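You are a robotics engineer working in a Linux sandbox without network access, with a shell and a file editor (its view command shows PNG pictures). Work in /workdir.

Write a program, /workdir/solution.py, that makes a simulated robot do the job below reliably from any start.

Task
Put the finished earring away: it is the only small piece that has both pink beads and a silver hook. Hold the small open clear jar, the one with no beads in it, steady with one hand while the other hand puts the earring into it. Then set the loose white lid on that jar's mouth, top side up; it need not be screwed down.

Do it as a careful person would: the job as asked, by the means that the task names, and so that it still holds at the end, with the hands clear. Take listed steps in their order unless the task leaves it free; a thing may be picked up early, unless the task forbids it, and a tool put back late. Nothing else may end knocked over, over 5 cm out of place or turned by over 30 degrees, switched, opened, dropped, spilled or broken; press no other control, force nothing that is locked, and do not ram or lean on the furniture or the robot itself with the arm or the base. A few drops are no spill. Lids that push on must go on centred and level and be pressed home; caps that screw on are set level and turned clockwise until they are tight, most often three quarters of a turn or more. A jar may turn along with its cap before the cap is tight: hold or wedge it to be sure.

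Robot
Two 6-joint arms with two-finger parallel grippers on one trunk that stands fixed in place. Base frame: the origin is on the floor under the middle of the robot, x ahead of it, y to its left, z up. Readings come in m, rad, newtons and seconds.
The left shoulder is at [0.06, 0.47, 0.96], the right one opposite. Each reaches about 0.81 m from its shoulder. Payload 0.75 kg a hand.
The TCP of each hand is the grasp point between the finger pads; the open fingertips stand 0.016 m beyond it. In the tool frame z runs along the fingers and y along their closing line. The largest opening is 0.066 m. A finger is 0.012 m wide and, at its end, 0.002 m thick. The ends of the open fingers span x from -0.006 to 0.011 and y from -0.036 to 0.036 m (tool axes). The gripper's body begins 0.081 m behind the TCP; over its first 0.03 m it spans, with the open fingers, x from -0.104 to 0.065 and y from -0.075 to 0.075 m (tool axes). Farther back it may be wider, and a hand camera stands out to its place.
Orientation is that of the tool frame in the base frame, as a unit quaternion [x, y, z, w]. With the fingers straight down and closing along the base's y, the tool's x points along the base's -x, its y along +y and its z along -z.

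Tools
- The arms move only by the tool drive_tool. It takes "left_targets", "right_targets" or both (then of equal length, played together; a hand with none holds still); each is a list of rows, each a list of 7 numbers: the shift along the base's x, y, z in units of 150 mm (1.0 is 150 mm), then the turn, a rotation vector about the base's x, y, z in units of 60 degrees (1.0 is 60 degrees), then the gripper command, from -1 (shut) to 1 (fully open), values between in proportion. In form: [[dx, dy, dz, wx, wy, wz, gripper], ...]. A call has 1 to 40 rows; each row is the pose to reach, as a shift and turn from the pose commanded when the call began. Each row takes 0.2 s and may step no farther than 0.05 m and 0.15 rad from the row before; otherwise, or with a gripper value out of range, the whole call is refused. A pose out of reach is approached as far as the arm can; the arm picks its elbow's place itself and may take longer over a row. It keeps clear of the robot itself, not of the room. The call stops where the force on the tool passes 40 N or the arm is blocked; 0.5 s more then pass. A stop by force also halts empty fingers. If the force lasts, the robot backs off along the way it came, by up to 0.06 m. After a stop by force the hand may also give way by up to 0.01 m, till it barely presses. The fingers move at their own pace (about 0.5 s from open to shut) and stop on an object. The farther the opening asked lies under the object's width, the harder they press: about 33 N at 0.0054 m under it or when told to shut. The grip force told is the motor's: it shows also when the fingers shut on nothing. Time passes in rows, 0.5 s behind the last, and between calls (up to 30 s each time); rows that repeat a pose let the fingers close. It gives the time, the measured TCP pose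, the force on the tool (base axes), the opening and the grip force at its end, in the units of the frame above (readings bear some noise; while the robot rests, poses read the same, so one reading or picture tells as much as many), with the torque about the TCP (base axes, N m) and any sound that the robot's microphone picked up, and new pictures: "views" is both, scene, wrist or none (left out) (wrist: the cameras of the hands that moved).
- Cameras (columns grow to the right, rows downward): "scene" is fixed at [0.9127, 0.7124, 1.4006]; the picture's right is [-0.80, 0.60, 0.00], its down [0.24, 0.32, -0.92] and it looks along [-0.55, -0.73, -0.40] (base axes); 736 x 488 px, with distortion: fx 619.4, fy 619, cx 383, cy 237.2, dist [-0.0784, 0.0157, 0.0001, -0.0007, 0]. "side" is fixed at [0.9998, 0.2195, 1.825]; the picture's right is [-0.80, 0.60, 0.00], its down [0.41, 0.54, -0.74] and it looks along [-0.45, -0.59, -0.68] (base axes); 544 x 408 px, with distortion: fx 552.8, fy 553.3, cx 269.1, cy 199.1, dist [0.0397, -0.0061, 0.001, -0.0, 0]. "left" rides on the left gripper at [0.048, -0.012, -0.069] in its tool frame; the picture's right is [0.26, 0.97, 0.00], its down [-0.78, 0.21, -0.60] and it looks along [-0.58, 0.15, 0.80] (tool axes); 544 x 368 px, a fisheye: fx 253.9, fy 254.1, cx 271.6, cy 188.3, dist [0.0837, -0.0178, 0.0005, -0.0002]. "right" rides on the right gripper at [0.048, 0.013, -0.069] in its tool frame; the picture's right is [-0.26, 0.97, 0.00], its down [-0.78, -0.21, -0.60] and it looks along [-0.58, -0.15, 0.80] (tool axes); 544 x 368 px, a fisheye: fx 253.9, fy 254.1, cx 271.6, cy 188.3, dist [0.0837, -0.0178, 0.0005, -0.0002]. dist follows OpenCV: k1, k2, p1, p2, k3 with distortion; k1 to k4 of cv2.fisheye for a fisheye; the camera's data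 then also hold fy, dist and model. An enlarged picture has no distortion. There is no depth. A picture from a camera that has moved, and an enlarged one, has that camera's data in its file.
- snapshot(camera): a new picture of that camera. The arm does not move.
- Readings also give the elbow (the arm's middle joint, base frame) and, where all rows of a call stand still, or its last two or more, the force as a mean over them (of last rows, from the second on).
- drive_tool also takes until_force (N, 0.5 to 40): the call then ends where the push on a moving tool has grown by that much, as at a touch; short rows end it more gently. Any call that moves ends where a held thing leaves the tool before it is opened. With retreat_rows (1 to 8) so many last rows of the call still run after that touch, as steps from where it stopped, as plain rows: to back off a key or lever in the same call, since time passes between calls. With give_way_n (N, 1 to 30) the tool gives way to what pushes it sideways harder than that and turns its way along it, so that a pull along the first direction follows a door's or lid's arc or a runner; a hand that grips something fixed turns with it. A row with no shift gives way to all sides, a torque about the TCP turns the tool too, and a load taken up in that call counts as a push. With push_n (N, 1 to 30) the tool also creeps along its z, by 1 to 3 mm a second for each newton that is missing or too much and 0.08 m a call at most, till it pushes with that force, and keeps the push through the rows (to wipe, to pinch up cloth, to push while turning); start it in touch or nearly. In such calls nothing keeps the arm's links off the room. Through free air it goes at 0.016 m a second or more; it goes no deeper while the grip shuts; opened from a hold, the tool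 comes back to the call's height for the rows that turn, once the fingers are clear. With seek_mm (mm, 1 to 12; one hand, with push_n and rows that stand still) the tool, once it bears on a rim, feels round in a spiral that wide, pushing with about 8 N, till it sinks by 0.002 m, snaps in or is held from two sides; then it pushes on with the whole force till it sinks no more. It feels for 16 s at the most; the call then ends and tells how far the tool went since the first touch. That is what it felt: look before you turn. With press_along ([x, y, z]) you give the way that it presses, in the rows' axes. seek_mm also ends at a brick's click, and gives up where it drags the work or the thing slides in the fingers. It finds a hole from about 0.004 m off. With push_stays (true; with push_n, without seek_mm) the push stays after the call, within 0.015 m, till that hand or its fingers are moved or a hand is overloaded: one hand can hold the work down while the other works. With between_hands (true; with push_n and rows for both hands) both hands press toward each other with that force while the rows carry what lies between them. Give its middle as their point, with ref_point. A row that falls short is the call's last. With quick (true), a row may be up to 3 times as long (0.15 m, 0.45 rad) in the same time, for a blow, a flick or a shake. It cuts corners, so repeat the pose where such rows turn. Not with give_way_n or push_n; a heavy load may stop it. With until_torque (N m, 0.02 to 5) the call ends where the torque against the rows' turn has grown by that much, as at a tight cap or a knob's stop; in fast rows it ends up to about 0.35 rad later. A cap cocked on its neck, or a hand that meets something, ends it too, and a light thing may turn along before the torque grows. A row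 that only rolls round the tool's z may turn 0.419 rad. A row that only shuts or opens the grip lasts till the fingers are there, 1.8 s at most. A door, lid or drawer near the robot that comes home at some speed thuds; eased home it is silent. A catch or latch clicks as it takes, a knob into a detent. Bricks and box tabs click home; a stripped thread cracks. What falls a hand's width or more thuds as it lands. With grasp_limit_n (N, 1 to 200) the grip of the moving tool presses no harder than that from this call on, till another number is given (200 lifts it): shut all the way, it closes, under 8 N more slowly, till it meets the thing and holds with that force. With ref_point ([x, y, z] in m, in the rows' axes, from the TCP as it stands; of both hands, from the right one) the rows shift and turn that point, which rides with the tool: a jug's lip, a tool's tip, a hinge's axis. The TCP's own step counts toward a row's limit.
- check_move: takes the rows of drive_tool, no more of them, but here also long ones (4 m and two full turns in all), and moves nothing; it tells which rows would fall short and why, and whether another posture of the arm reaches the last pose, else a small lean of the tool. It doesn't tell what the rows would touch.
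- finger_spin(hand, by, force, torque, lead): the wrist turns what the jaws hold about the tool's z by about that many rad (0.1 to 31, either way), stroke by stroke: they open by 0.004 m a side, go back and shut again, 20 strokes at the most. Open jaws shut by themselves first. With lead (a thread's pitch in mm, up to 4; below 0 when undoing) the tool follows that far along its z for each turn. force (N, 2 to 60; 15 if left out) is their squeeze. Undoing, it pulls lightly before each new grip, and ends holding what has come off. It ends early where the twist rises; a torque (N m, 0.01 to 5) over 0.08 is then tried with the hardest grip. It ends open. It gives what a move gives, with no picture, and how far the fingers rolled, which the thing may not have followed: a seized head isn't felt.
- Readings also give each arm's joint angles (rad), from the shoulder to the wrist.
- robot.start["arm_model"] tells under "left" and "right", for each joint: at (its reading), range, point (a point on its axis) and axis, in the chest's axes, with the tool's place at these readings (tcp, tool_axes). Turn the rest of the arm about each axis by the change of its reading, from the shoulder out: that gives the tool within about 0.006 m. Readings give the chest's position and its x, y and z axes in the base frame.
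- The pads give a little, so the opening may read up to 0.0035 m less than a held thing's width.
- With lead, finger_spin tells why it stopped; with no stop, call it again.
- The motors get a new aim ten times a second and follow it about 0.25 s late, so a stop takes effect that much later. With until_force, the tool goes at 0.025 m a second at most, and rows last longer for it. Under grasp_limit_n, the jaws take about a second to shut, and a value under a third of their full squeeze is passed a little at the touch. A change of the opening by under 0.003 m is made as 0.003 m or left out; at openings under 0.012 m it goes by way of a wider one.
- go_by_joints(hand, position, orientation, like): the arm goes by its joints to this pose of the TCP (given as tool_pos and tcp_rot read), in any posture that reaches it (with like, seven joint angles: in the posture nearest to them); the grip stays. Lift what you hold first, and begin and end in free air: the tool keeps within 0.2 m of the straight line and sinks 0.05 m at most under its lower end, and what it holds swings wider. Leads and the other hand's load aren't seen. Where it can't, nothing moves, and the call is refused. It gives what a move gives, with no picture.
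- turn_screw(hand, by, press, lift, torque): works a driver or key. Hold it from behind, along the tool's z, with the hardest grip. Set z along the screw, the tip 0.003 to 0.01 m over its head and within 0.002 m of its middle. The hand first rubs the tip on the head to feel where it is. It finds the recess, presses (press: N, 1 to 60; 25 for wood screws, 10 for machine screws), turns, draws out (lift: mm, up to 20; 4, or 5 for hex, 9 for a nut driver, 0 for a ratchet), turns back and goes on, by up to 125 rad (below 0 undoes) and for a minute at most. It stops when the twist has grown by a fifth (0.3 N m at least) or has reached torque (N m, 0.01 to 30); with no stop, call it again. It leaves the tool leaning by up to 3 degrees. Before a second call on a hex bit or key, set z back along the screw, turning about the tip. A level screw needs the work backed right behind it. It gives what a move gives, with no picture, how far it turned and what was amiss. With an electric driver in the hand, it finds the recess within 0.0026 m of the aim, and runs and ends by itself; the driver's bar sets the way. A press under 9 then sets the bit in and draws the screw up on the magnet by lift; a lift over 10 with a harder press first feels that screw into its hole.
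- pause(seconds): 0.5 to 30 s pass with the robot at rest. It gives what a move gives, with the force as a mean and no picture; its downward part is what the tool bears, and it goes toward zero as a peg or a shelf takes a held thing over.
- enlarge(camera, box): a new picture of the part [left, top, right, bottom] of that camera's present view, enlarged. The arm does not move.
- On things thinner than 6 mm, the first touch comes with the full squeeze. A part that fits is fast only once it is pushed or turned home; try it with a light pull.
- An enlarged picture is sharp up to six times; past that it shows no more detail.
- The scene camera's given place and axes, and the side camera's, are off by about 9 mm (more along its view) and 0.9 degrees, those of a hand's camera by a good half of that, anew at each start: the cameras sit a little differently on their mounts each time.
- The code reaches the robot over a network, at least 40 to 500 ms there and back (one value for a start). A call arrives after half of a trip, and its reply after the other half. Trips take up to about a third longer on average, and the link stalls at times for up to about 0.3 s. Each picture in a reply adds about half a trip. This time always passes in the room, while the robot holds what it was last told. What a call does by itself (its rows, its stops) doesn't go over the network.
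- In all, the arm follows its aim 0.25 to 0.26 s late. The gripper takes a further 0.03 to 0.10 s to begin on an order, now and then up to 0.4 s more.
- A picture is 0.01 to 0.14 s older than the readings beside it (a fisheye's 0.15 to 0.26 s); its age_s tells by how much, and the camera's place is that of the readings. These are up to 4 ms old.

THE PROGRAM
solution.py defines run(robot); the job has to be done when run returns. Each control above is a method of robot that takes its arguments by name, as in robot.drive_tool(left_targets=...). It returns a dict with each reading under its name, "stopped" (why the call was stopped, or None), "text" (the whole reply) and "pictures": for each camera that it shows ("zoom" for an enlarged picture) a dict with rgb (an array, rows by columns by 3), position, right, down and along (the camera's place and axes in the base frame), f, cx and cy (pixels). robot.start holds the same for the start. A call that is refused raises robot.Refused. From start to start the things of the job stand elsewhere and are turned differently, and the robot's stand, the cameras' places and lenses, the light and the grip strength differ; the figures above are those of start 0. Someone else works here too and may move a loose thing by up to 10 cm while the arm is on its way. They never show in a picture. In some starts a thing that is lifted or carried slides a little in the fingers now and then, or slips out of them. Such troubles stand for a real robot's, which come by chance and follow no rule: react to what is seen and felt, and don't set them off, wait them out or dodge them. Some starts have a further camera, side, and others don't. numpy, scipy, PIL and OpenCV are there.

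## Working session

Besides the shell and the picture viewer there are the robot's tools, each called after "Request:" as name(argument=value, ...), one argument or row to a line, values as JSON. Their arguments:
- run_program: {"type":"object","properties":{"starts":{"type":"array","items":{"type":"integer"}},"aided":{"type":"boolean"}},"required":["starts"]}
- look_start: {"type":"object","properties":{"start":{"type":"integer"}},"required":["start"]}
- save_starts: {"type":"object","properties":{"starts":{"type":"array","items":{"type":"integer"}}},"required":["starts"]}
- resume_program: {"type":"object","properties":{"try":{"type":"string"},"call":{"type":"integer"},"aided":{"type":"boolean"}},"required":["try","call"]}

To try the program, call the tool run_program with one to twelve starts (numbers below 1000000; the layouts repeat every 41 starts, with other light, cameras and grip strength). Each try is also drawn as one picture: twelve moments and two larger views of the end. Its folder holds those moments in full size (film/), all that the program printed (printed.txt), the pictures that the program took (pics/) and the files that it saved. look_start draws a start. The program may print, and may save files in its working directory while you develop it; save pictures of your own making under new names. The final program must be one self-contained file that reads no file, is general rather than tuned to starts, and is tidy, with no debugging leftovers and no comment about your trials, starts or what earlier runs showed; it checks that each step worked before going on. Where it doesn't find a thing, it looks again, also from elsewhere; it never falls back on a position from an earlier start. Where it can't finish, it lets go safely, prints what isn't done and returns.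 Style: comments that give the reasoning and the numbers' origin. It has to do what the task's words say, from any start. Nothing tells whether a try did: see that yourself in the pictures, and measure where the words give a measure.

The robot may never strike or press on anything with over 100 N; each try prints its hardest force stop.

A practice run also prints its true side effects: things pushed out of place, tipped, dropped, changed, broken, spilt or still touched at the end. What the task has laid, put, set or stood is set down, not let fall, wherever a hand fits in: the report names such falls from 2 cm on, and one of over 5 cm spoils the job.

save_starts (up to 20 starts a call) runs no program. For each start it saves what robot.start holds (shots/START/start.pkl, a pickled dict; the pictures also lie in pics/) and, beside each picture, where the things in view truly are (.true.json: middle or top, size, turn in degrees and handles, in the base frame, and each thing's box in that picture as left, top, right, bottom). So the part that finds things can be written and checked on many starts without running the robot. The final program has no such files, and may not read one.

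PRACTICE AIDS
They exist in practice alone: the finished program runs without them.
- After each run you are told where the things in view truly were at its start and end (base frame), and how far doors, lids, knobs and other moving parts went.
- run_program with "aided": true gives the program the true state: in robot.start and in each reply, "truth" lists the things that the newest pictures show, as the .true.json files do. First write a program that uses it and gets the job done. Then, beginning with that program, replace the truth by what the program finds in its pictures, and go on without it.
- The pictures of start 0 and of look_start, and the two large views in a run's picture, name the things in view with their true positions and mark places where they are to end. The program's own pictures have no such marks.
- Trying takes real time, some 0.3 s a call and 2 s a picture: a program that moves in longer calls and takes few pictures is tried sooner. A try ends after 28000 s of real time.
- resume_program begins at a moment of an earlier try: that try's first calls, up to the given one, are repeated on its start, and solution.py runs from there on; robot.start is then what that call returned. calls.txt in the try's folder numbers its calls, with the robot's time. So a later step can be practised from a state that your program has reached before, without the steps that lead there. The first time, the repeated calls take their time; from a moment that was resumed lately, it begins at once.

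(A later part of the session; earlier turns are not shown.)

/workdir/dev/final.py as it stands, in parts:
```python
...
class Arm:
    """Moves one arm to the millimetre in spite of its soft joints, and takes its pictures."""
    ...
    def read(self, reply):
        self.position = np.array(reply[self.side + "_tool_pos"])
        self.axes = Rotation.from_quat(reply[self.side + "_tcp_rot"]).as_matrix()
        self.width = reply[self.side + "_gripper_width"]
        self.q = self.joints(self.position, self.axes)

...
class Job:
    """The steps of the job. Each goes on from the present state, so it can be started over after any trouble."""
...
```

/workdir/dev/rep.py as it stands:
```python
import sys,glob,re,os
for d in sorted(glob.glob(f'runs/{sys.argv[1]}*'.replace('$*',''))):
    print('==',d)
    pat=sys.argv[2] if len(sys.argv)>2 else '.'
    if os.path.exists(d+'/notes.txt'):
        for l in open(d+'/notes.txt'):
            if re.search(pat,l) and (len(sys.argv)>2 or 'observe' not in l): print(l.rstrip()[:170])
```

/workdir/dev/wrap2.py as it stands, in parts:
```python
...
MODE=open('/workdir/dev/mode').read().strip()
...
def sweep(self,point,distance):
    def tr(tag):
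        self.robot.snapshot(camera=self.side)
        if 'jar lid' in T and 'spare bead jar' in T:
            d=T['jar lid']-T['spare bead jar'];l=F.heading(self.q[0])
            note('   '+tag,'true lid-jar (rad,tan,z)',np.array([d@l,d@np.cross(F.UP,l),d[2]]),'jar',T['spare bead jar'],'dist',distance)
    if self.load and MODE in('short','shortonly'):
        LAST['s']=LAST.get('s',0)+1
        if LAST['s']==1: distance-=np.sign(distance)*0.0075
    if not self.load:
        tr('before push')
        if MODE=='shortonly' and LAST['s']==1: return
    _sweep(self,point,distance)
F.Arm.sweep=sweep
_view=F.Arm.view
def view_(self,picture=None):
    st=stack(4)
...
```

Request:
run_program(
  starts=[124,3,17,22,126,131],
  aided=true,
)

```text
start 124: the program ran to its end; ended at 106 s after 45 calls; force stops 0; side effects: none; picture: runs/049_start124/film.png
truly, at the start (base frame, m): spare bead jar middle [0.401, -0.109, 0.789], turned -35.0 degrees; jar lid middle [0.48, 0.12, 0.766], turned -90.0 degrees; bead drop middle [0.488, -0.202, 0.763], turned to -60.6 degrees (shut -125.0, open 125.0); round-nose pliers handle middle [0.582, -0.105, 0.766], turned to -0.0 degrees (shut 0.0, open 15.0)
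truly, at the end (base frame, m): spare bead jar middle [0.403, -0.108, 0.789], turned -35.0 degrees; bead earring middle [0.504, -0.204, 0.761], turned -105.0 degrees; jar lid middle [0.403, -0.108, 0.818], turned -42.0 degrees; bead drop middle [0.488, -0.202, 0.763], turned to -60.6 degrees (shut -125.0, open 125.0); sorting dish middle [0.63, 0.33, 0.772], turned -90.0 degrees; sponge middle [0.63, -0.53, 0.776]; brass bangle middle [0.67, -0.42, 0.762], turned -90.0 degrees; sorting dish middle [0.65, -0.25, 0.772], turned -90.0 degrees
truly, parts that move: bead drop turns from -125 (shut) to 125 (open) degrees: -60.6 at the start, -60.6 to -60.6 on the way, -60.6 at the end; round-nose pliers handle turns from 0 (shut) to 15 (open) degrees: -0 at the start, -0 to -0 on the way, -0 at the end; flat-nose pliers handle turns from 0 (shut) to 24 (open) degrees: -0 at the start, -0 to -0 on the way, -0 at the end; kitchen scale tare button slides from 0 (shut) to 2 (open) mm: -0 at the start, -0 to -0 on the way, -0 at the end

start 3: the program ran to its end; ended at 120 s after 47 calls; force stops 0; side effects: none; picture: runs/049_start3/film.png
truly, at the start (base frame, m): spare bead jar middle [0.442, -0.079, 0.789], turned 125.0 degrees; bead earring middle [0.407, -0.15, 0.761], turned 1.0 degrees; jar lid middle [0.38, 0.12, 0.766], turned -90.0 degrees; bead drop middle [0.41, -0.166, 0.763], turned to -60.6 degrees (shut -125.0, open 125.0); ear hook middle [0.542, 0.155, 0.761], turned -35.0 degrees; ear hook middle [0.555, 0.076, 0.761], turned -29.0 degrees; sorting dish middle [0.55, -0.25, 0.772], turned -90.0 degrees; bead link middle [0.572, 0.063, 0.763], turned 66.0 degrees; ear hook middle [0.57, 0.045, 0.761], turned -92.0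 degrees; round-nose pliers handle middle [0.482, -0.105, 0.766], turned to -0.0 degrees (shut 0.0, open 15.0); ear hook middle [0.571, 0.02, 0.761], turned 9.0 degrees; ear hook middle [0.57, 0.019, 0.761], turned -166.0 degrees; round-nose pliers middle [0.507, -0.101, 0.766], turned -90.0 degrees; ear hook middle [0.587, 0.141, 0.761], turned -1.0 degrees; steel bangle middle [0.6, -0.335, 0.762], turned -90.0 degrees; bead link middle [0.631, 0.096, 0.763], turned 101.0 degrees
truly, at the end (base frame, m): spare bead jar middle [0.445, -0.081, 0.789], turned 127.0 degrees; bead earring middle [0.407, -0.15, 0.761], turned 1.0 degrees; jar lid middle [0.445, -0.081, 0.818], turned -98.0 degrees; sorting dish middle [0.53, 0.33, 0.772], turned -90.0 degrees; sponge middle [0.53, -0.53, 0.776]; bead drop middle [0.41, -0.166, 0.763], turned to -60.6 degrees (shut -125.0, open 125.0); brass bangle middle [0.57, -0.42, 0.762], turned -90.0 degrees; sorting dish middle [0.55, -0.25, 0.772], turned -90.0 degrees; sorting dish middle [0.61, 0.42, 0.772], turned -90.0 degrees; steel bangle middle [0.6, -0.335, 0.762], turned -90.0 degrees; kitchen scale middle [0.56, 0.62, 0.769], turned -90.0 degrees; ear hook middle [0.542, 0.155, 0.761], turned -35.0 degrees; faceted bead middle [0.627, 0.261, 0.762], turned -83.0 degrees; kinked eye pin middle [0.579, 0.188, 0.76], turned -10.0 degrees; faceted bead middle [0.616, 0.234, 0.762], turned 24.0 degrees; round-nose pliers handle middle [0.482, -0.105, 0.766], turned to -0.0 degrees (shut 0.0, open 15.0)
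truly, parts that move: bead drop turns from -125 (shut) to 125 (open) degrees: -60.6 at the start, -60.6 to -60.6 on the way, -60.6 at the end; round-nose pliers handle turns from 0 (shut) to 15 (open) degrees: -0 at the start, -0 to -0 on the way, -0 at the end; flat-nose pliers handle turns from 0 (shut) to 24 (open) degrees: -0 at the start, -0 to -0 on the way, -0 at the end

start 17: the program ran to its end; ended at 95 s after 45 calls; force stops 0; side effects: none; picture: runs/049_start17/film.png
truly, at the start (base frame, m): spare bead jar middle [0.385, 0.086, 0.789], turned -138.0 degrees; bead earring middle [0.436, -0.196, 0.761], turned 120.0 degrees; jar lid middle [0.43, 0.17, 0.766], turned -90.0 degrees; bead drop middle [0.449, -0.186, 0.763], turned to -60.6 degrees (shut -125.0, open 125.0); round-nose pliers handle middle [0.532, -0.055, 0.766], turned to -0.0 degrees (shut 0.0, open 15.0); round-nose pliers middle [0.557, -0.052, 0.766], turned -90.0 degrees; sorting dish middle [0.6, -0.2, 0.772], turned -90.0 degrees; sorting dish middle [0.58, 0.38, 0.772], turned -90.0 degrees; ear hook middle [0.637, 0.191, 0.761], turned -1.0 degrees; bead link middle [0.622, 0.113, 0.763], turned 66.0 degrees; steel bangle middle [0.65, -0.285, 0.762], turned -90.0 degrees
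truly, at the end (base frame, m): spare bead jar middle [0.385, 0.086, 0.789], turned -138.0 degrees; bead earring middle [0.436, -0.196, 0.761], turned 120.0 degrees; jar lid middle [0.385, 0.086, 0.818], turned -74.0 degrees; bead drop middle [0.449, -0.186, 0.763], turned to -60.6 degrees (shut -125.0, open 125.0); sorting dish middle [0.58, 0.38, 0.772], turned -90.0 degrees; sponge middle [0.58, -0.48, 0.776]; head pin middle [0.568, 0.264, 0.761], turned 160.0 degrees; head pin middle [0.572, 0.264, 0.761], turned 164.0 degrees; head pin middle [0.576, 0.263, 0.761], turned 169.0 degrees; head pin middle [0.581, 0.263, 0.761], turned 174.0 degrees; head pin middle [0.585, 0.266, 0.761], turned 178.0 degrees; head pin middle [0.589, 0.263, 0.761], turned -178.0 degrees; brass bangle middle [0.62, -0.37, 0.762], turned -90.0 degrees; head pin middle [0.593, 0.264, 0.761], turned -174.0 degrees; head pin middle [0.597, 0.263, 0.761], turned -169.0 degrees; head pin middle [0.601, 0.265, 0.761], turned -165.0 degrees
truly, parts that move: bead drop turns from -125 (shut) to 125 (open) degrees: -60.6 at the start, -60.6 to -60.6 on the way, -60.6 at the end; round-nose pliers handle turns from 0 (shut) to 15 (open) degrees: -0 at the start, -0 to -0 on the way, -0 at the end; flat-nose pliers handle turns from 0 (shut) to 24 (open) degrees: -0 at the start, -0 to -0 on the way, -0 at the end; hook eye turns from 0 (shut) to 70 (open) degrees: -0 at the start, -0 to -0 on the way, -0 at the end

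start 22: the program ran to its end; ended at 117 s after 49 calls; force stops 0; side effects: none; picture: runs/049_start22/film.png
truly, at the start (base frame, m): spare bead jar middle [0.475, -0.089, 0.789], turned 51.0 degrees; bead earring middle [0.406, -0.151, 0.761], turned -164.0 degrees; jar lid middle [0.43, 0.17, 0.766], turned -90.0 degrees; bead drop middle [0.4, -0.136, 0.763], turned to -60.6 degrees (shut -125.0, open 125.0); round-nose pliers handle middle [0.532, -0.055, 0.766], turned to -0.0 degrees (shut 0.0, open 15.0); round-nose pliers middle [0.557, -0.052, 0.766], turned -90.0 degrees; sorting dish middle [0.6, -0.2, 0.772], turned -90.0 degrees
truly, at the end (base frame, m): spare bead jar middle [0.476, -0.088, 0.789], turned 50.0 degrees; bead earring middle [0.406, -0.151, 0.761], turned -164.0 degrees; jar lid middle [0.476, -0.088, 0.818], turned 160.0 degrees; sponge middle [0.58, -0.48, 0.776]; sorting dish middle [0.58, 0.38, 0.772], turned -90.0 degrees; bead drop middle [0.4, -0.136, 0.763], turned to -60.6 degrees (shut -125.0, open 125.0); brass bangle middle [0.62, -0.37, 0.762], turned -90.0 degrees; sorting dish middle [0.6, -0.2, 0.772], turned -90.0 degrees; water jug middle [0.63, -0.625, 0.832], turned -70.0 degrees; steel bangle middle [0.65, -0.285, 0.762], turned -90.0 degrees; sorting dish middle [0.66, 0.47, 0.772], turned -90.0 degrees
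truly, parts that move: bead drop turns from -125 (shut) to 125 (open) degrees: -60.6 at the start, -60.6 to -60.6 on the way, -60.6 at the end; round-nose pliers handle turns from 0 (shut) to 15 (open) degrees: -0 at the start, -0 to -0 on the way, -0 at the end; flat-nose pliers handle turns from 0 (shut) to 24 (open) degrees: -0 at the start, -0 to -0 on the way, -0 at the end

start 126: the program ran to its end; ended at 118 s after 51 calls; force stops 0; side effects: none; picture: runs/049_start126/film.png
truly, at the start (base frame, m): spare bead jar middle [0.442, -0.079, 0.789], turned 125.0 degrees; bead earring middle [0.407, -0.151, 0.761], turned 1.0 degrees; jar lid middle [0.38, 0.12, 0.766], turned -90.0 degrees; bead drop middle [0.41, -0.166, 0.763], turned to -60.6 degrees (shut -125.0, open 125.0); sorting dish middle [0.55, -0.25, 0.772], turned -90.0 degrees; round-nose pliers handle middle [0.482, -0.105, 0.766], turned to -0.0 degrees (shut 0.0, open 15.0); round-nose pliers middle [0.507, -0.102, 0.766], turned -90.0 degrees; steel bangle middle [0.6, -0.335, 0.762], turned -90.0 degrees; brass bangle middle [0.57, -0.42, 0.762], turned -90.0 degrees; sponge middle [0.53, -0.53, 0.776]; heart charm middle [0.7, -0.172, 0.77], turned 20.0 degrees
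truly, at the end (base frame, m): spare bead jar middle [0.442, -0.079, 0.789], turned 125.0 degrees; bead earring middle [0.407, -0.151, 0.761], turned 1.0 degrees; jar lid middle [0.442, -0.079, 0.818], turned -96.0 degrees; sorting dish middle [0.53, 0.33, 0.772], turned -90.0 degrees; kitchen scale tare button middle [0.474, 0.565, 0.779], slid to -0.0 (shut 0.0, open 0.002); sponge middle [0.53, -0.53, 0.776]; bead drop middle [0.41, -0.166, 0.763], turned to -60.6 degrees (shut -125.0, open 125.0); brass bangle middle [0.57, -0.42, 0.762], turned -90.0 degrees; sorting dish middle [0.55, -0.25, 0.772], turned -90.0 degrees; head pin middle [0.518, 0.214, 0.761], turned 160.0 degrees; head pin middle [0.522, 0.214, 0.761], turned 164.0 degrees; head pin middle [0.526, 0.213, 0.761], turned 169.0 degrees; head pin middle [0.531, 0.213, 0.761], turned 174.0 degrees; head pin middle [0.535, 0.216, 0.761], turned 178.0 degrees; sorting dish middle [0.61, 0.42, 0.772], turned -90.0 degrees; steel bangle middle [0.6, -0.335, 0.762], turned -90.0 degrees
truly, parts that move: bead drop turns from -125 (shut) to 125 (open) degrees: -60.6 at the start, -60.6 to -60.6 on the way, -60.6 at the end; round-nose pliers handle turns from 0 (shut) to 15 (open) degrees: -0 at the start, -0 to -0 on the way, -0 at the end; flat-nose pliers handle turns from 0 (shut) to 24 (open) degrees: -0 at the start, -0 to -0 on the way, -0 at the end; kitchen scale tare button slides from 0 (shut) to 2 (open) mm: -0 at the start, -0 to -0 on the way, -0 at the end

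start 131: the program ran to its end; ended at 94 s after 44 calls; force stops 0; side effects: none; picture: runs/049_start131/film.png
truly, at the start (base frame, m): spare bead jar middle [0.319, -0.076, 0.789], turned -57.0 degrees; jar lid middle [0.43, 0.07, 0.766], turned -90.0 degrees; bead drop middle [0.496, -0.107, 0.763], turned to -60.6 degrees (shut -125.0, open 125.0); round-nose pliers handle middle [0.532, -0.155, 0.766], turned to -0.0 degrees (shut 0.0, open 15.0); round-nose pliers middle [0.557, -0.152, 0.766], turned -90.0 degrees; head pin middle [0.568, 0.164, 0.761], turned 160.0 degrees; ear hook middle [0.593, 0.105, 0.761], turned -35.0 degrees; head pin middle [0.572, 0.164, 0.761], turned 164.0 degrees; sorting dish middle [0.6, -0.3, 0.772], turned -90.0 degrees; ear hook middle [0.605, 0.026, 0.761], turned -29.0 degrees
truly, at the end (base frame, m): spare bead jar middle [0.318, -0.077, 0.789], turned -56.0 degrees; jar lid middle [0.318, -0.077, 0.818], turned -100.0 degrees; sorting dish middle [0.58, 0.28, 0.772], turned -90.0 degrees; sorting dish middle [0.6, -0.3, 0.772], turned -90.0 degrees; brass bangle middle [0.62, -0.47, 0.762], turned -90.0 degrees; sponge middle [0.58, -0.58, 0.776]; round-nose pliers handle middle [0.532, -0.155, 0.766], turned to -0.0 degrees (shut 0.0, open 15.0); steel bangle middle [0.65, -0.385, 0.762], turned -90.0 degrees; round-nose pliers middle [0.557, -0.152, 0.766], turned -90.0 degrees; kitchen scale middle [0.61, 0.57, 0.769], turned -90.0 degrees; sorting dish middle [0.66, 0.37, 0.772], turned -90.0 degrees; bead drop middle [0.496, -0.107, 0.763], turned to -60.6 degrees (shut -125.0, open 125.0); head pin middle [0.568, 0.164, 0.761], turned 160.0 degrees; head pin middle [0.572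, 0.164, 0.761], turned 164.0 degrees
truly, parts that move: bead drop turns from -125 (shut) to 125 (open) degrees: -60.6 at the start, -60.6 to -60.6 on the way, -60.6 at the end; round-nose pliers handle turns from 0 (shut) to 15 (open) degrees: -0 at the start, -0 to -0 on the way, -0 at the end
```

```bash
cd /workdir && python dev/rep.py 049 'true lid|!!|seat at|best_fit <check|holds_fast|find_ring_under <'
```

```text
== runs/049_start124
   true lid-jar (rad,tan,z) [-0.5 -3.1 35. ] jar [ 401. -109.  789.]
 find_ring_under <set_lid left -> [ 401.5 -107.2  805. ]
   before push true lid-jar (rad,tan,z) [-0.9 -1.8 32. ] jar [ 401. -109.  789.] dist 0.007
 seat at [ 402.1 -105.6  824.3] [ 24.3   2.3 999.7]
   true lid-jar (rad,tan,z) [ 0.  0. 29.] jar [ 403. -108.  789.]
 best_fit <check_lid lid -> ([ 403.  -105.1  824.1] [-10.8 -15.3 999.8] 0.705 1.0)
== runs/049_start126
   true lid-jar (rad,tan,z) [ 0.6 -4.2 35. ] jar [442. -79. 789.]
 find_ring_under <set_lid right -> [437.8 -77.8 807. ]
   before push true lid-jar (rad,tan,z) [ 0.4 -2.8 32. ] jar [442. -79. 789.] dist 0.007
 seat at [435.7 -77.2 824.8] [ 70.7 -11.1 997.4]
   true lid-jar (rad,tan,z) [ 0.  0. 29.] jar [442. -79. 789.]
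 best_fit <check_lid lid -> ([436.3 -77.3 824.8] [ 72.1 -10.3 997.3] 0.88 1.0)
== runs/049_start131
   true lid-jar (rad,tan,z) [-0.2  3.6 35. ] jar [319. -76. 789.]
 find_ring_under <set_lid left -> [318.4 -74.5 805.7]
   before push true lid-jar (rad,tan,z) [-0.2  3.6 32. ] jar [319. -76. 789.] dist -0.007
 seat at [316.4 -73.8 823.3] [  8.3  -5.9 999.9]
   true lid-jar (rad,tan,z) [ 0.  0. 29.] jar [318. -77. 789.]
 best_fit <check_lid lid -> ([317.  -75.4 823.4] [-25.8 -15.4 999.5] 0.817 1.0)
== runs/049_start17
   true lid-jar (rad,tan,z) [-0.9 -3.  36. ] jar [385.  86. 789.]
 find_ring_under <set_lid left -> None
   before push true lid-jar (rad,tan,z) [-0.3 -2.2 32. ] jar [385.  86. 789.] dist 0.007
 seat at [387.6  95.1 824.6] [ 23.4 -29.3 999.3]
   true lid-jar (rad,tan,z) [ 0.  0. 29.] jar [385.  86. 789.]
 best_fit <check_lid lid -> ([388.8  93.1 823.2] [ -7.5 -36.5 999.3] 0.693 1.0)
== runs/049_start22
   true lid-jar (rad,tan,z) [-0.7 -3.1 36. ] jar [475. -89. 789.]
 find_ring_under <set_lid left -> [488.9 -82.4 802.8]
   before push true lid-jar (rad,tan,z) [-0.2 -2.2 32. ] jar [475. -89. 789.] dist 0.007
 seat at [490.7 -77.3 821.2] [ -63.7 -136.3  988.6]
   true lid-jar (rad,tan,z) [ 0.  0. 29.] jar [476. -88. 789.]
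 best_fit <check_lid lid -> ([490.2 -78.2 819.3] [ -68.4 -137.5  988.1] 0.836 0.992)
== runs/049_start3
   true lid-jar (rad,tan,z) [-1.3  1.5 36. ] jar [442. -79. 789.]
 find_ring_under <set_lid right -> [438.4 -72.6 807.2]
   before push true lid-jar (rad,tan,z) [ 0.  0. 29.] jar [442. -79. 789.] dist -0.007
 seat at [439.6 -73.7 827.7] [ 30.5 -62.7 997.6]
   true lid-jar (rad,tan,z) [ 0.  0. 29.] jar [445. -81. 789.]
 best_fit <check_lid lid -> ([441.  -73.7 826.8] [ 32.2 -71.  997. ] 0.843 0.96)
```

```bash
cd /workdir && echo shortonly > dev/mode
```

```text
(no output)
```

Request:
run_program(
  starts=[124,17,22,126],
  aided=true,
)

```text
start 124: the program ran to its end; ended at 95 s after 43 calls; force stops 0; side effects: none; picture: runs/050_start124/film.png
truly, at the start (base frame, m): spare bead jar middle [0.401, -0.109, 0.789], turned -35.0 degrees; jar lid middle [0.48, 0.12, 0.766], turned -90.0 degrees; bead drop middle [0.488, -0.202, 0.763], turned to -60.6 degrees (shut -125.0, open 125.0); round-nose pliers handle middle [0.582, -0.105, 0.766], turned to -0.0 degrees (shut 0.0, open 15.0)
truly, at the end (base frame, m): spare bead jar middle [0.4, -0.109, 0.789], turned -35.0 degrees; bead earring middle [0.504, -0.204, 0.761], turned -105.0 degrees; jar lid middle [0.4, -0.109, 0.818], turned -42.0 degrees; bead drop middle [0.488, -0.202, 0.763], turned to -60.6 degrees (shut -125.0, open 125.0); sorting dish middle [0.63, 0.33, 0.772], turned -90.0 degrees; sponge middle [0.63, -0.53, 0.776]; brass bangle middle [0.67, -0.42, 0.762], turned -90.0 degrees; sorting dish middle [0.65, -0.25, 0.772], turned -90.0 degrees
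truly, parts that move: bead drop turns from -125 (shut) to 125 (open) degrees: -60.6 at the start, -60.6 to -60.6 on the way, -60.6 at the end; round-nose pliers handle turns from 0 (shut) to 15 (open) degrees: -0 at the start, -0 to -0 on the way, -0 at the end; flat-nose pliers handle turns from 0 (shut) to 24 (open) degrees: -0 at the start, -0 to -0 on the way, -0 at the end; kitchen scale tare button slides from 0 (shut) to 2 (open) mm: -0 at the start, -0 to -0 on the way, -0 at the end

start 17: the program ran to its end; ended at 87 s after 43 calls; force stops 0; side effects: none; picture: runs/050_start17/film.png
truly, at the start (base frame, m): spare bead jar middle [0.385, 0.086, 0.789], turned -138.0 degrees; bead earring middle [0.436, -0.196, 0.761], turned 120.0 degrees; jar lid middle [0.43, 0.17, 0.766], turned -90.0 degrees; bead drop middle [0.449, -0.186, 0.763], turned to -60.6 degrees (shut -125.0, open 125.0); round-nose pliers handle middle [0.532, -0.055, 0.766], turned to -0.0 degrees (shut 0.0, open 15.0); round-nose pliers middle [0.557, -0.052, 0.766], turned -90.0 degrees; sorting dish middle [0.6, -0.2, 0.772], turned -90.0 degrees; sorting dish middle [0.58, 0.38, 0.772], turned -90.0 degrees; ear hook middle [0.637, 0.191, 0.761], turned -1.0 degrees; bead link middle [0.622, 0.113, 0.763], turned 66.0 degrees; steel bangle middle [0.65, -0.285, 0.762], turned -90.0 degrees
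truly, at the end (base frame, m): spare bead jar middle [0.385, 0.086, 0.789], turned -137.0 degrees; bead earring middle [0.436, -0.196, 0.761], turned 120.0 degrees; jar lid middle [0.385, 0.086, 0.818], turned -71.0 degrees; bead drop middle [0.449, -0.186, 0.763], turned to -60.6 degrees (shut -125.0, open 125.0); sorting dish middle [0.58, 0.38, 0.772], turned -90.0 degrees; sponge middle [0.58, -0.48, 0.776]; head pin middle [0.568, 0.264, 0.761], turned 160.0 degrees; head pin middle [0.572, 0.264, 0.761], turned 164.0 degrees; head pin middle [0.576, 0.263, 0.761], turned 169.0 degrees; head pin middle [0.581, 0.263, 0.761], turned 174.0 degrees; head pin middle [0.585, 0.266, 0.761], turned 178.0 degrees; head pin middle [0.589, 0.263, 0.761], turned -178.0 degrees; brass bangle middle [0.62, -0.37, 0.762], turned -90.0 degrees; head pin middle [0.593, 0.264, 0.761], turned -174.0 degrees; head pin middle [0.597, 0.263, 0.761], turned -169.0 degrees; head pin middle [0.601, 0.265, 0.761], turned -165.0 degrees
truly, parts that move: bead drop turns from -125 (shut) to 125 (open) degrees: -60.6 at the start, -60.6 to -60.6 on the way, -60.6 at the end; round-nose pliers handle turns from 0 (shut) to 15 (open) degrees: -0 at the start, -0 to -0 on the way, -0 at the end; flat-nose pliers handle turns from 0 (shut) to 24 (open) degrees: -0 at the start, -0 to -0 on the way, -0 at the end

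start 22: the program ran to its end; ended at 126 s after 57 calls; force stops 0; side effects: none; picture: runs/050_start22/film.png
truly, at the start (base frame, m): spare bead jar middle [0.475, -0.089, 0.789], turned 51.0 degrees; bead earring middle [0.406, -0.151, 0.761], turned -164.0 degrees; jar lid middle [0.43, 0.17, 0.766], turned -90.0 degrees; bead drop middle [0.4, -0.136, 0.763], turned to -60.6 degrees (shut -125.0, open 125.0); round-nose pliers handle middle [0.532, -0.055, 0.766], turned to -0.0 degrees (shut 0.0, open 15.0); round-nose pliers middle [0.557, -0.052, 0.766], turned -90.0 degrees; sorting dish middle [0.6, -0.2, 0.772], turned -90.0 degrees
truly, at the end (base frame, m): spare bead jar middle [0.471, -0.093, 0.789], turned 52.0 degrees; bead earring middle [0.406, -0.151, 0.761], turned -164.0 degrees; jar lid middle [0.471, -0.093, 0.818], turned 163.0 degrees; sponge middle [0.58, -0.48, 0.776]; sorting dish middle [0.58, 0.38, 0.772], turned -90.0 degrees; bead drop middle [0.4, -0.136, 0.763], turned to -60.6 degrees (shut -125.0, open 125.0); brass bangle middle [0.62, -0.37, 0.762], turned -90.0 degrees; sorting dish middle [0.6, -0.2, 0.772], turned -90.0 degrees; water jug middle [0.63, -0.625, 0.832], turned -70.0 degrees; steel bangle middle [0.65, -0.285, 0.762], turned -90.0 degrees; sorting dish middle [0.66, 0.47, 0.772], turned -90.0 degrees
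truly, parts that move: bead drop turns from -125 (shut) to 125 (open) degrees: -60.6 at the start, -60.6 to -60.6 on the way, -60.6 at the end; round-nose pliers handle turns from 0 (shut) to 15 (open) degrees: -0 at the start, -0 to -0 on the way, -0 at the end; flat-nose pliers handle turns from 0 (shut) to 24 (open) degrees: -0 at the start, -0 to -0 on the way, -0 at the end

start 126: the program ran to its end; ended at 103 s after 45 calls; force stops 0; side effects: none; picture: runs/050_start126/film.png
truly, at the start (base frame, m): spare bead jar middle [0.442, -0.079, 0.789], turned 125.0 degrees; bead earring middle [0.407, -0.151, 0.761], turned 1.0 degrees; jar lid middle [0.38, 0.12, 0.766], turned -90.0 degrees; bead drop middle [0.41, -0.166, 0.763], turned to -60.6 degrees (shut -125.0, open 125.0); sorting dish middle [0.55, -0.25, 0.772], turned -90.0 degrees; round-nose pliers handle middle [0.482, -0.105, 0.766], turned to -0.0 degrees (shut 0.0, open 15.0); round-nose pliers middle [0.507, -0.102, 0.766], turned -90.0 degrees; steel bangle middle [0.6, -0.335, 0.762], turned -90.0 degrees; brass bangle middle [0.57, -0.42, 0.762], turned -90.0 degrees; sponge middle [0.53, -0.53, 0.776]; heart charm middle [0.7, -0.172, 0.77], turned 20.0 degrees
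truly, at the end (base frame, m): spare bead jar middle [0.44, -0.077, 0.789], turned 125.0 degrees; bead earring middle [0.407, -0.151, 0.761], turned 1.0 degrees; jar lid middle [0.44, -0.077, 0.818], turned -100.0 degrees; sorting dish middle [0.53, 0.33, 0.772], turned -90.0 degrees; kitchen scale tare button middle [0.474, 0.565, 0.779], slid to -0.0 (shut 0.0, open 0.002); sponge middle [0.53, -0.53, 0.776]; bead drop middle [0.41, -0.166, 0.763], turned to -60.6 degrees (shut -125.0, open 125.0); brass bangle middle [0.57, -0.42, 0.762], turned -90.0 degrees; sorting dish middle [0.55, -0.25, 0.772], turned -90.0 degrees; sorting dish middle [0.61, 0.42, 0.772], turned -90.0 degrees; head pin middle [0.539, 0.213, 0.761], turned -178.0 degrees; head pin middle [0.543, 0.214, 0.761], turned -174.0 degrees; steel bangle middle [0.6, -0.335, 0.762], turned -90.0 degrees; head pin middle [0.547, 0.213, 0.761], turned -169.0 degrees; head pin middle [0.551, 0.215, 0.761], turned -165.0 degrees; head pin middle [0.555, 0.216, 0.761], turned -161.0 degrees
truly, parts that move: bead drop turns from -125 (shut) to 125 (open) degrees: -60.6 at the start, -60.6 to -60.6 on the way, -60.6 at the end; round-nose pliers handle turns from 0 (shut) to 15 (open) degrees: -0 at the start, -0 to -0 on the way, -0 at the end; flat-nose pliers handle turns from 0 (shut) to 24 (open) degrees: -0 at the start, -0 to -0 on the way, -0 at the end; kitchen scale tare button slides from 0 (shut) to 2 (open) mm: -0 at the start, -0 to -0 on the way, -0 at the end
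```

```bash
cd /workdir && python dev/rep.py 050 'true lid|!!|seat at|best_fit <check|holds_fast|find_ring_under <|take|close_fit <lid_h| x '; echo repick > dev/mode
```

```text
== runs/050_start124
take left lid 0.044 ([-1.   0.   9.2] [-648.1  -16.4 -761.3] None)
   true lid-jar (rad,tan,z) [-0.  -2.2 37. ] jar [ 401. -109.  789.]
 find_ring_under <set_lid left -> [ 401.8 -106.8  805.2]
   before push true lid-jar (rad,tan,z) [ 0.  0. 29.] jar [ 400. -109.  789.] dist 0.007
 seat at [ 396.6 -109.5  824. ] [ 25.8   1.2 999.7]
   true lid-jar (rad,tan,z) [ 0.  0. 29.] jar [ 400. -109.  789.]
 best_fit <check_lid lid -> ([ 400.1 -107.   823.2] [ 21.   -2.  999.8] 0.75 1.0)
== runs/050_start126
take right lid 0.044 ([0.5 0.  6.5] [-504.3   11.  -863.5] None)
   true lid-jar (rad,tan,z) [ 0.2  2.8 37. ] jar [442. -79. 789.]
 find_ring_under <set_lid right -> [437.2 -73.1 807.8]
   before push true lid-jar (rad,tan,z) [ 0.  0. 29.] jar [440. -77. 789.] dist -0.007
 seat at [432.  -66.9 827.8] [ 32.2 -60.1 997.7]
   true lid-jar (rad,tan,z) [ 0.  0. 29.] jar [440. -77. 789.]
 best_fit <check_lid lid -> ([434.6 -70.3 826.6] [ 33.7 -66.4 997.2] 0.89 0.944)
== runs/050_start17
take left lid 0.044 ([ 3.5 -0.   5.4] [-351.   -16.8 -936.2] None)
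   true lid-jar (rad,tan,z) [-1.7 -2.5 36. ] jar [385.  86. 789.]
 find_ring_under <set_lid left -> None
   before push true lid-jar (rad,tan,z) [ 0.  0. 29.] jar [385.  86. 789.] dist 0.007
 seat at [383.5  91.3 823.9] [ 18.  -22.5 999.6]
   true lid-jar (rad,tan,z) [ 0.  0. 29.] jar [385.  86. 789.]
 best_fit <check_lid lid -> ([388.6  93.4 823.3] [-11.2 -32.3 999.4] 0.722 1.0)
== runs/050_start22
take left lid 0.044 ([-2.3  0.  10.9] [-710.3   -4.  -703.9] None)
   true lid-jar (rad,tan,z) [-0.1  7.8 35. ] jar [475. -89. 789.]
 find_ring_under <set_lid left -> [470.1 -89.2 789.7]
   true lid-jar (rad,tan,z) [-0.8  0.6 37. ] jar [474. -90. 789.]
 find_ring_under <set_lid left -> [468.7 -90.5 790.6]
   before push true lid-jar (rad,tan,z) [ 0.  0. 29.] jar [474. -89. 789.] dist -0.007
 seat at [467.8 -88.4 809.5] [ -34.3 -120.   992.2]
   true lid-jar (rad,tan,z) [ 0.  0. 29.] jar [471. -93. 789.]
 best_fit <check_lid lid -> ([469.6 -89.3 808.7] [ -41.5 -117.8  992.2] 0.835 0.938)
```

Request:
run_program(
  starts=[3,131,0],
  aided=true,
)

```text
start 3: the program ran to its end; ended at 170 s after 72 calls; force stops 0; side effects: none; picture: runs/051_start3/film.png
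truly, at the start (base frame, m): spare bead jar middle [0.442, -0.079, 0.789], turned 125.0 degrees; bead earring middle [0.407, -0.15, 0.761], turned 1.0 degrees; jar lid middle [0.38, 0.12, 0.766], turned -90.0 degrees; bead drop middle [0.41, -0.166, 0.763], turned to -60.6 degrees (shut -125.0, open 125.0); ear hook middle [0.542, 0.155, 0.761], turned -35.0 degrees; ear hook middle [0.555, 0.076, 0.761], turned -29.0 degrees; sorting dish middle [0.55, -0.25, 0.772], turned -90.0 degrees; bead link middle [0.572, 0.063, 0.763], turned 66.0 degrees; ear hook middle [0.57, 0.045, 0.761], turned -92.0 degrees; round-nose pliers handle middle [0.482, -0.105, 0.766], turned to -0.0 degrees (shut 0.0, open 15.0); ear hook middle [0.571, 0.02, 0.761], turned 9.0 degrees; ear hook middle [0.57, 0.019, 0.761], turned -166.0 degrees; round-nose pliers middle [0.507, -0.101, 0.766], turned -90.0 degrees; ear hook middle [0.587, 0.141, 0.761], turned -1.0 degrees; steel bangle middle [0.6, -0.335, 0.762], turned -90.0 degrees; bead link middle [0.631, 0.096, 0.763], turned 101.0 degrees
truly, at the end (base frame, m): spare bead jar middle [0.448, -0.086, 0.789], turned 127.0 degrees; bead earring middle [0.407, -0.15, 0.761], turned 1.0 degrees; jar lid middle [0.448, -0.086, 0.818], turned -99.0 degrees; sorting dish middle [0.53, 0.33, 0.772], turned -90.0 degrees; sponge middle [0.53, -0.53, 0.776]; bead drop middle [0.41, -0.166, 0.763], turned to -60.6 degrees (shut -125.0, open 125.0); brass bangle middle [0.57, -0.42, 0.762], turned -90.0 degrees; sorting dish middle [0.55, -0.25, 0.772], turned -90.0 degrees; head pin middle [0.518, 0.214, 0.761], turned 160.0 degrees; head pin middle [0.522, 0.214, 0.761], turned 164.0 degrees; head pin middle [0.526, 0.213, 0.761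], turned 169.0 degrees; head pin middle [0.531, 0.214, 0.761], turned 174.0 degrees; head pin middle [0.535, 0.216, 0.761], turned 178.0 degrees; sorting dish middle [0.61, 0.42, 0.772], turned -90.0 degrees; head pin middle [0.539, 0.213, 0.761], turned -178.0 degrees; head pin middle [0.543, 0.214, 0.761], turned -174.0 degrees
truly, parts that move: bead drop turns from -125 (shut) to 125 (open) degrees: -60.6 at the start, -60.6 to -60.6 on the way, -60.6 at the end; round-nose pliers handle turns from 0 (shut) to 15 (open) degrees: -0 at the start, -0 to -0 on the way, -0 at the end; flat-nose pliers handle turns from 0 (shut) to 24 (open) degrees: -0 at the start, -0 to -0 on the way, -0 at the end
close_jar: forced

start 131: the program ran to its end; ended at 136 s after 68 calls; force stops 0; side effects: none; picture: runs/051_start131/film.png
truly, at the start (base frame, m): spare bead jar middle [0.319, -0.076, 0.789], turned -57.0 degrees; jar lid middle [0.43, 0.07, 0.766], turned -90.0 degrees; bead drop middle [0.496, -0.107, 0.763], turned to -60.6 degrees (shut -125.0, open 125.0); round-nose pliers handle middle [0.532, -0.155, 0.766], turned to -0.0 degrees (shut 0.0, open 15.0); round-nose pliers middle [0.557, -0.152, 0.766], turned -90.0 degrees; head pin middle [0.568, 0.164, 0.761], turned 160.0 degrees; ear hook middle [0.593, 0.105, 0.761], turned -35.0 degrees; head pin middle [0.572, 0.164, 0.761], turned 164.0 degrees; sorting dish middle [0.6, -0.3, 0.772], turned -90.0 degrees; ear hook middle [0.605, 0.026, 0.761], turned -29.0 degrees
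truly, at the end (base frame, m): spare bead jar middle [0.309, -0.077, 0.789], turned -56.0 degrees; jar lid middle [0.309, -0.077, 0.818], turned -96.0 degrees; sorting dish middle [0.58, 0.28, 0.772], turned -90.0 degrees; sorting dish middle [0.6, -0.3, 0.772], turned -90.0 degrees; brass bangle middle [0.62, -0.47, 0.762], turned -90.0 degrees; sponge middle [0.58, -0.58, 0.776]; round-nose pliers handle middle [0.532, -0.155, 0.766], turned to -0.0 degrees (shut 0.0, open 15.0); steel bangle middle [0.65, -0.385, 0.762], turned -90.0 degrees; round-nose pliers middle [0.557, -0.152, 0.766], turned -90.0 degrees; bead drop middle [0.496, -0.107, 0.763], turned to -60.6 degrees (shut -125.0, open 125.0); head pin middle [0.568, 0.164, 0.761], turned 160.0 degrees; head pin middle [0.572, 0.164, 0.761], turned 164.0 degrees
truly, parts that move: bead drop turns from -125 (shut) to 125 (open) degrees: -60.6 at the start, -60.6 to -60.6 on the way, -60.6 at the end; round-nose pliers handle turns from 0 (shut) to 15 (open) degrees: -0 at the start, -0 to -0 on the way, -0 at the end
close_jar: forced

start 0: the program ran to its end; ended at 175 s after 75 calls; force stops 0; side effects: none; picture: runs/051_start0/film.png
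truly, at the start (base frame, m): spare bead jar middle [0.465, -0.595, 0.789], turned -135.0 degrees; jar lid middle [0.636, -0.537, 0.766], turned -135.0 degrees
truly, at the end (base frame, m): spare bead jar middle [0.47, -0.585, 0.789], turned -138.0 degrees; jar lid middle [0.47, -0.585, 0.818], turned -143.0 degrees
truly, parts that move: round-nose pliers handle turns from 0 (shut) to 15 (open) degrees: -0 at the start, -0 to -0 on the way, -0 at the end; flat-nose pliers handle turns from 0 (shut) to 24 (open) degrees: -0 at the start, -0 to -0 on the way, -0 at the end; bead drop turns from -125 (shut) to 125 (open) degrees: -60.6 at the start, -60.6 to -60.6 on the way, -60.6 at the end
close_jar: forced
```

```bash
cd /workdir && python dev/rep.py 051 'true lid|!!|seat at|best_fit <check|holds_fast|find_ring_under <|take|close_fit <lid_h| x '; echo full > dev/mode
```

```text
== runs/051_start0
take right lid 0.044 ([3.8 0.  4.5] [-346.8    3.7 -937.9] None)
   true lid-jar (rad,tan,z) [ 0.4 -0.9 35. ] jar [ 468. -588.  789.]
 find_ring_under <set_lid right -> [ 466.4 -594.4  809.9]
   before push true lid-jar (rad,tan,z) [ 0.  0. 29.] jar [ 468. -589.  789.] dist 0.007
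 seat at [ 468.1 -591.8  827.5] [ -3.3 -20.8 999.8]
   true lid-jar (rad,tan,z) [ 0.  0. 29.] jar [ 469. -585.  789.]
 best_fit <check_lid lid -> ([ 465.  -589.3  828. ] [-202.1   42.9  978.4] 0.704 1.0)
 x close_jar Trouble('forced')
!! retreat forced
take right lid 0.044 ([1.4 0.  7.7] [-367.4   14.5 -929.9] None)
 close_fit <lid_holds_fast jar -> None
 touch_down <lid_holds_fast right -> True
 lid_holds_fast <close_jar right -> True
== runs/051_start131
take left lid 0.044 ([1.7 0.  4.9] [-339.3  -16.  -940.5] None)
   true lid-jar (rad,tan,z) [-1.2  1.9 36. ] jar [314. -78. 789.]
 find_ring_under <set_lid left -> [314.4 -77.6 802.9]
   before push true lid-jar (rad,tan,z) [ 0.  0. 29.] jar [315. -77. 789.] dist -0.007
 seat at [308.  -75.4 823.4] [   7.1   -3.4 1000. ]
   true lid-jar (rad,tan,z) [ 0.  0. 29.] jar [310. -80. 789.]
 best_fit <check_lid lid -> ([308.2 -78.8 823.8] [-25.9 -17.8 999.5] 0.865 1.0)
 x close_jar Trouble('forced')
!! retreat forced
take right lid 0.044 ([2.3 0.  8. ] [-381.8    5.2 -924.2] None)
 close_fit <lid_holds_fast jar -> None
 touch_down <lid_holds_fast right -> True
 lid_holds_fast <close_jar right -> True
== runs/051_start3
take right lid 0.043 ([ 1.3  0.  11. ] [-502.4   -9.6 -864.6] None)
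   true lid-jar (rad,tan,z) [ 0.1  1.4 36. ] jar [448. -86. 789.]
 find_ring_under <set_lid right -> None
   before push true lid-jar (rad,tan,z) [ 0.  0. 29.] jar [447. -85. 789.] dist -0.007
 seat at [445.9 -78.9 827.5] [ 30.3 -60.8 997.7]
   true lid-jar (rad,tan,z) [ 0.  0. 29.] jar [450. -87. 789.]
 best_fit <check_lid lid -> ([446.8 -78.  827.7] [ 25.9 -77.9 996.6] 0.868 0.968)
 x close_jar Trouble('forced')
!! retreat forced
take right lid 0.044 ([-0.3  0.   6.8] [-454.8   -6.4 -890.6] None)
 close_fit <lid_holds_fast jar -> None
 touch_down <lid_holds_fast right -> True
 lid_holds_fast <close_jar right -> True
```

```bash
cd /workdir && python - <<'EOF'
s=open('/workdir/dev/wrap2.py').read()
s=s.replace("distance-=np.sign(distance)*0.0075","distance-=np.sign(distance)*0.0095")
s=s.replace("_view=F.Arm.view\n","""_under=F.Job.find_ring_under
def under(self,*a):
    r=_under(self,*a)
    return None if MODE in('short','shortonly') and LAST['s']==1 else r
F.Job.find_ring_under=under
_view=F.Arm.view
""",1)
open('/workdir/dev/wrap2.py','w').write(s)
EOF
cp dev/wrap2.py solution.py; echo shortonly > dev/mode
```

```text
(no output)
```

Request:
run_program(
  starts=[124,17,22,126],
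  aided=true,
)

```text
start 124: the program ran to its end; ended at 164 s after 78 calls; force stops 0; side effects: none; picture: runs/052_start124/film.png
truly, at the start (base frame, m): spare bead jar middle [0.401, -0.109, 0.789], turned -35.0 degrees; jar lid middle [0.48, 0.12, 0.766], turned -90.0 degrees; bead drop middle [0.488, -0.202, 0.763], turned to -60.6 degrees (shut -125.0, open 125.0); round-nose pliers handle middle [0.582, -0.105, 0.766], turned to -0.0 degrees (shut 0.0, open 15.0)
truly, at the end (base frame, m): spare bead jar middle [0.389, -0.103, 0.789], turned -28.0 degrees; jar lid middle [0.389, -0.103, 0.818], turned -34.0 degrees; bead drop middle [0.488, -0.202, 0.763], turned to -60.6 degrees (shut -125.0, open 125.0); sorting dish middle [0.63, 0.33, 0.772], turned -90.0 degrees; sponge middle [0.63, -0.53, 0.776]; brass bangle middle [0.67, -0.42, 0.762], turned -90.0 degrees; sorting dish middle [0.65, -0.25, 0.772], turned -90.0 degrees
truly, parts that move: bead drop turns from -125 (shut) to 125 (open) degrees: -60.6 at the start, -60.6 to -60.6 on the way, -60.6 at the end; round-nose pliers handle turns from 0 (shut) to 15 (open) degrees: -0 at the start, -0 to -0 on the way, -0 at the end; flat-nose pliers handle turns from 0 (shut) to 24 (open) degrees: -0 at the start, -0 to -0 on the way, -0 at the end; kitchen scale tare button slides from 0 (shut) to 2 (open) mm: -0 at the start, -0 to -0 on the way, -0 at the end
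close_jar: the lid is not seated

start 17: the program ran to its end; ended at 84 s after 39 calls; force stops 0; side effects: none; picture: runs/052_start17/film.png
truly, at the start (base frame, m): spare bead jar middle [0.385, 0.086, 0.789], turned -138.0 degrees; bead earring middle [0.436, -0.196, 0.761], turned 120.0 degrees; jar lid middle [0.43, 0.17, 0.766], turned -90.0 degrees; bead drop middle [0.449, -0.186, 0.763], turned to -60.6 degrees (shut -125.0, open 125.0); round-nose pliers handle middle [0.532, -0.055, 0.766], turned to -0.0 degrees (shut 0.0, open 15.0); round-nose pliers middle [0.557, -0.052, 0.766], turned -90.0 degrees; sorting dish middle [0.6, -0.2, 0.772], turned -90.0 degrees; sorting dish middle [0.58, 0.38, 0.772], turned -90.0 degrees; ear hook middle [0.637, 0.191, 0.761], turned -1.0 degrees; bead link middle [0.622, 0.113, 0.763], turned 66.0 degrees; steel bangle middle [0.65, -0.285, 0.762], turned -90.0 degrees
truly, at the end (base frame, m): spare bead jar middle [0.385, 0.086, 0.789], turned -138.0 degrees; bead earring middle [0.436, -0.196, 0.761], turned 120.0 degrees; jar lid middle [0.383, 0.086, 0.821], turned -74.0 degrees; bead drop middle [0.449, -0.186, 0.763], turned to -60.6 degrees (shut -125.0, open 125.0); sorting dish middle [0.58, 0.38, 0.772], turned -90.0 degrees; sponge middle [0.58, -0.48, 0.776]; head pin middle [0.568, 0.264, 0.761], turned 160.0 degrees; head pin middle [0.572, 0.264, 0.761], turned 164.0 degrees; head pin middle [0.576, 0.263, 0.761], turned 169.0 degrees; head pin middle [0.581, 0.263, 0.761], turned 174.0 degrees; head pin middle [0.585, 0.266, 0.761], turned 178.0 degrees; head pin middle [0.589, 0.263, 0.761], turned -178.0 degrees; brass bangle middle [0.62, -0.37, 0.762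], turned -90.0 degrees; head pin middle [0.593, 0.264, 0.761], turned -174.0 degrees; head pin middle [0.597, 0.263, 0.761], turned -169.0 degrees; head pin middle [0.601, 0.265, 0.761], turned -165.0 degrees
truly, parts that move: bead drop turns from -125 (shut) to 125 (open) degrees: -60.6 at the start, -60.6 to -60.6 on the way, -60.6 at the end; round-nose pliers handle turns from 0 (shut) to 15 (open) degrees: -0 at the start, -0 to -0 on the way, -0 at the end; flat-nose pliers handle turns from 0 (shut) to 24 (open) degrees: -0 at the start, -0 to -0 on the way, -0 at the end; hook eye turns from 0 (shut) to 70 (open) degrees: -0 at the start, -0 to -0 on the way, -0 at the end

start 22: the program ran to its end; ended at 822 s after 294 calls; force stops 0; side effects: none; picture: runs/052_start22/film.png
truly, at the start (base frame, m): spare bead jar middle [0.475, -0.089, 0.789], turned 51.0 degrees; bead earring middle [0.406, -0.151, 0.761], turned -164.0 degrees; jar lid middle [0.43, 0.17, 0.766], turned -90.0 degrees; bead drop middle [0.4, -0.136, 0.763], turned to -60.6 degrees (shut -125.0, open 125.0); round-nose pliers handle middle [0.532, -0.055, 0.766], turned to -0.0 degrees (shut 0.0, open 15.0); round-nose pliers middle [0.557, -0.052, 0.766], turned -90.0 degrees; sorting dish middle [0.6, -0.2, 0.772], turned -90.0 degrees
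truly, at the end (base frame, m): spare bead jar middle [0.475, -0.089, 0.789], turned 51.0 degrees; bead earring middle [0.406, -0.151, 0.761], turned -164.0 degrees; jar lid middle [0.313, 0.047, 0.782], turned -32.0 degrees; sponge middle [0.58, -0.48, 0.776]; sorting dish middle [0.58, 0.38, 0.772], turned -90.0 degrees; bead drop middle [0.4, -0.136, 0.763], turned to -60.6 degrees (shut -125.0, open 125.0); brass bangle middle [0.62, -0.37, 0.762], turned -90.0 degrees; sorting dish middle [0.6, -0.2, 0.772], turned -90.0 degrees; water jug middle [0.63, -0.625, 0.832], turned -70.0 degrees; steel bangle middle [0.65, -0.285, 0.762], turned -90.0 degrees; sorting dish middle [0.66, 0.47, 0.772], turned -90.0 degrees
truly, parts that move: bead drop turns from -125 (shut) to 125 (open) degrees: -60.6 at the start, -60.6 to -60.6 on the way, -60.6 at the end; round-nose pliers handle turns from 0 (shut) to 15 (open) degrees: -0 at the start, -0 to -0 on the way, -0 at the end; flat-nose pliers handle turns from 0 (shut) to 24 (open) degrees: -0 at the start, -0 to -0 on the way, -0 at the end; cleaner time key slides from 0 (shut) to 2 (open) mm: -0 at the start, -0 to -0 on the way, -0 at the end; cleaner start key slides from 0 (shut) to 2 (open) mm: -0 at the start, -0 to -0 on the way, -0 at the end; cleaner lid turns from 0 (shut) to 100 (open) degrees: -0 at the start, -0 to -0 on the way, -0 at the end; kitchen scale tare button slides from 0 (shut) to 2 (open) mm: -0 at the start, -0 to -0 on the way, -0 at the end; resin lamp key slides from 0 (shut) to 2 (open) mm: -0 at the start, -0 to -0 on the way, -0 at the end
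close_jar: the lid is not seated
close_jar: the lid was not found
close_jar: the lid was not found
Not done: the earring is in the jar, but the lid is not seated on it.

start 126: the program ran to its end; ended at 111 s after 48 calls; force stops 0; side effects: none; picture: runs/052_start126/film.png
truly, at the start (base frame, m): spare bead jar middle [0.442, -0.079, 0.789], turned 125.0 degrees; bead earring middle [0.407, -0.151, 0.761], turned 1.0 degrees; jar lid middle [0.38, 0.12, 0.766], turned -90.0 degrees; bead drop middle [0.41, -0.166, 0.763], turned to -60.6 degrees (shut -125.0, open 125.0); sorting dish middle [0.55, -0.25, 0.772], turned -90.0 degrees; round-nose pliers handle middle [0.482, -0.105, 0.766], turned to -0.0 degrees (shut 0.0, open 15.0); round-nose pliers middle [0.507, -0.102, 0.766], turned -90.0 degrees; steel bangle middle [0.6, -0.335, 0.762], turned -90.0 degrees; brass bangle middle [0.57, -0.42, 0.762], turned -90.0 degrees; sponge middle [0.53, -0.53, 0.776]; heart charm middle [0.7, -0.172, 0.77], turned 20.0 degrees
truly, at the end (base frame, m): spare bead jar middle [0.441, -0.078, 0.789], turned 125.0 degrees; bead earring middle [0.407, -0.151, 0.761], turned 1.0 degrees; jar lid middle [0.441, -0.078, 0.818], turned -101.0 degrees; sorting dish middle [0.53, 0.33, 0.772], turned -90.0 degrees; kitchen scale tare button middle [0.474, 0.565, 0.779], slid to -0.0 (shut 0.0, open 0.002); sponge middle [0.53, -0.53, 0.776]; bead drop middle [0.41, -0.166, 0.763], turned to -60.6 degrees (shut -125.0, open 125.0); brass bangle middle [0.57, -0.42, 0.762], turned -90.0 degrees; sorting dish middle [0.55, -0.25, 0.772], turned -90.0 degrees; head pin middle [0.522, 0.214, 0.761], turned 164.0 degrees; sorting dish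 middle [0.61, 0.42, 0.772], turned -90.0 degrees; head pin middle [0.539, 0.213, 0.761], turned -178.0 degrees; steel bangle middle [0.6, -0.335, 0.762], turned -90.0 degrees; head pin middle [0.543, 0.214, 0.761], turned -174.0 degrees; head pin middle [0.547, 0.213, 0.761], turned -169.0 degrees; head pin middle [0.551, 0.215, 0.761], turned -165.0 degrees
truly, parts that move: bead drop turns from -125 (shut) to 125 (open) degrees: -60.6 at the start, -60.6 to -60.6 on the way, -60.6 at the end; round-nose pliers handle turns from 0 (shut) to 15 (open) degrees: -0 at the start, -0 to -0 on the way, -0 at the end; flat-nose pliers handle turns from 0 (shut) to 24 (open) degrees: -0 at the start, -0 to -0 on the way, -0 at the end; kitchen scale tare button slides from 0 (shut) to 2 (open) mm: -0 at the start, -0 to -0 on the way, -0 at the end
```

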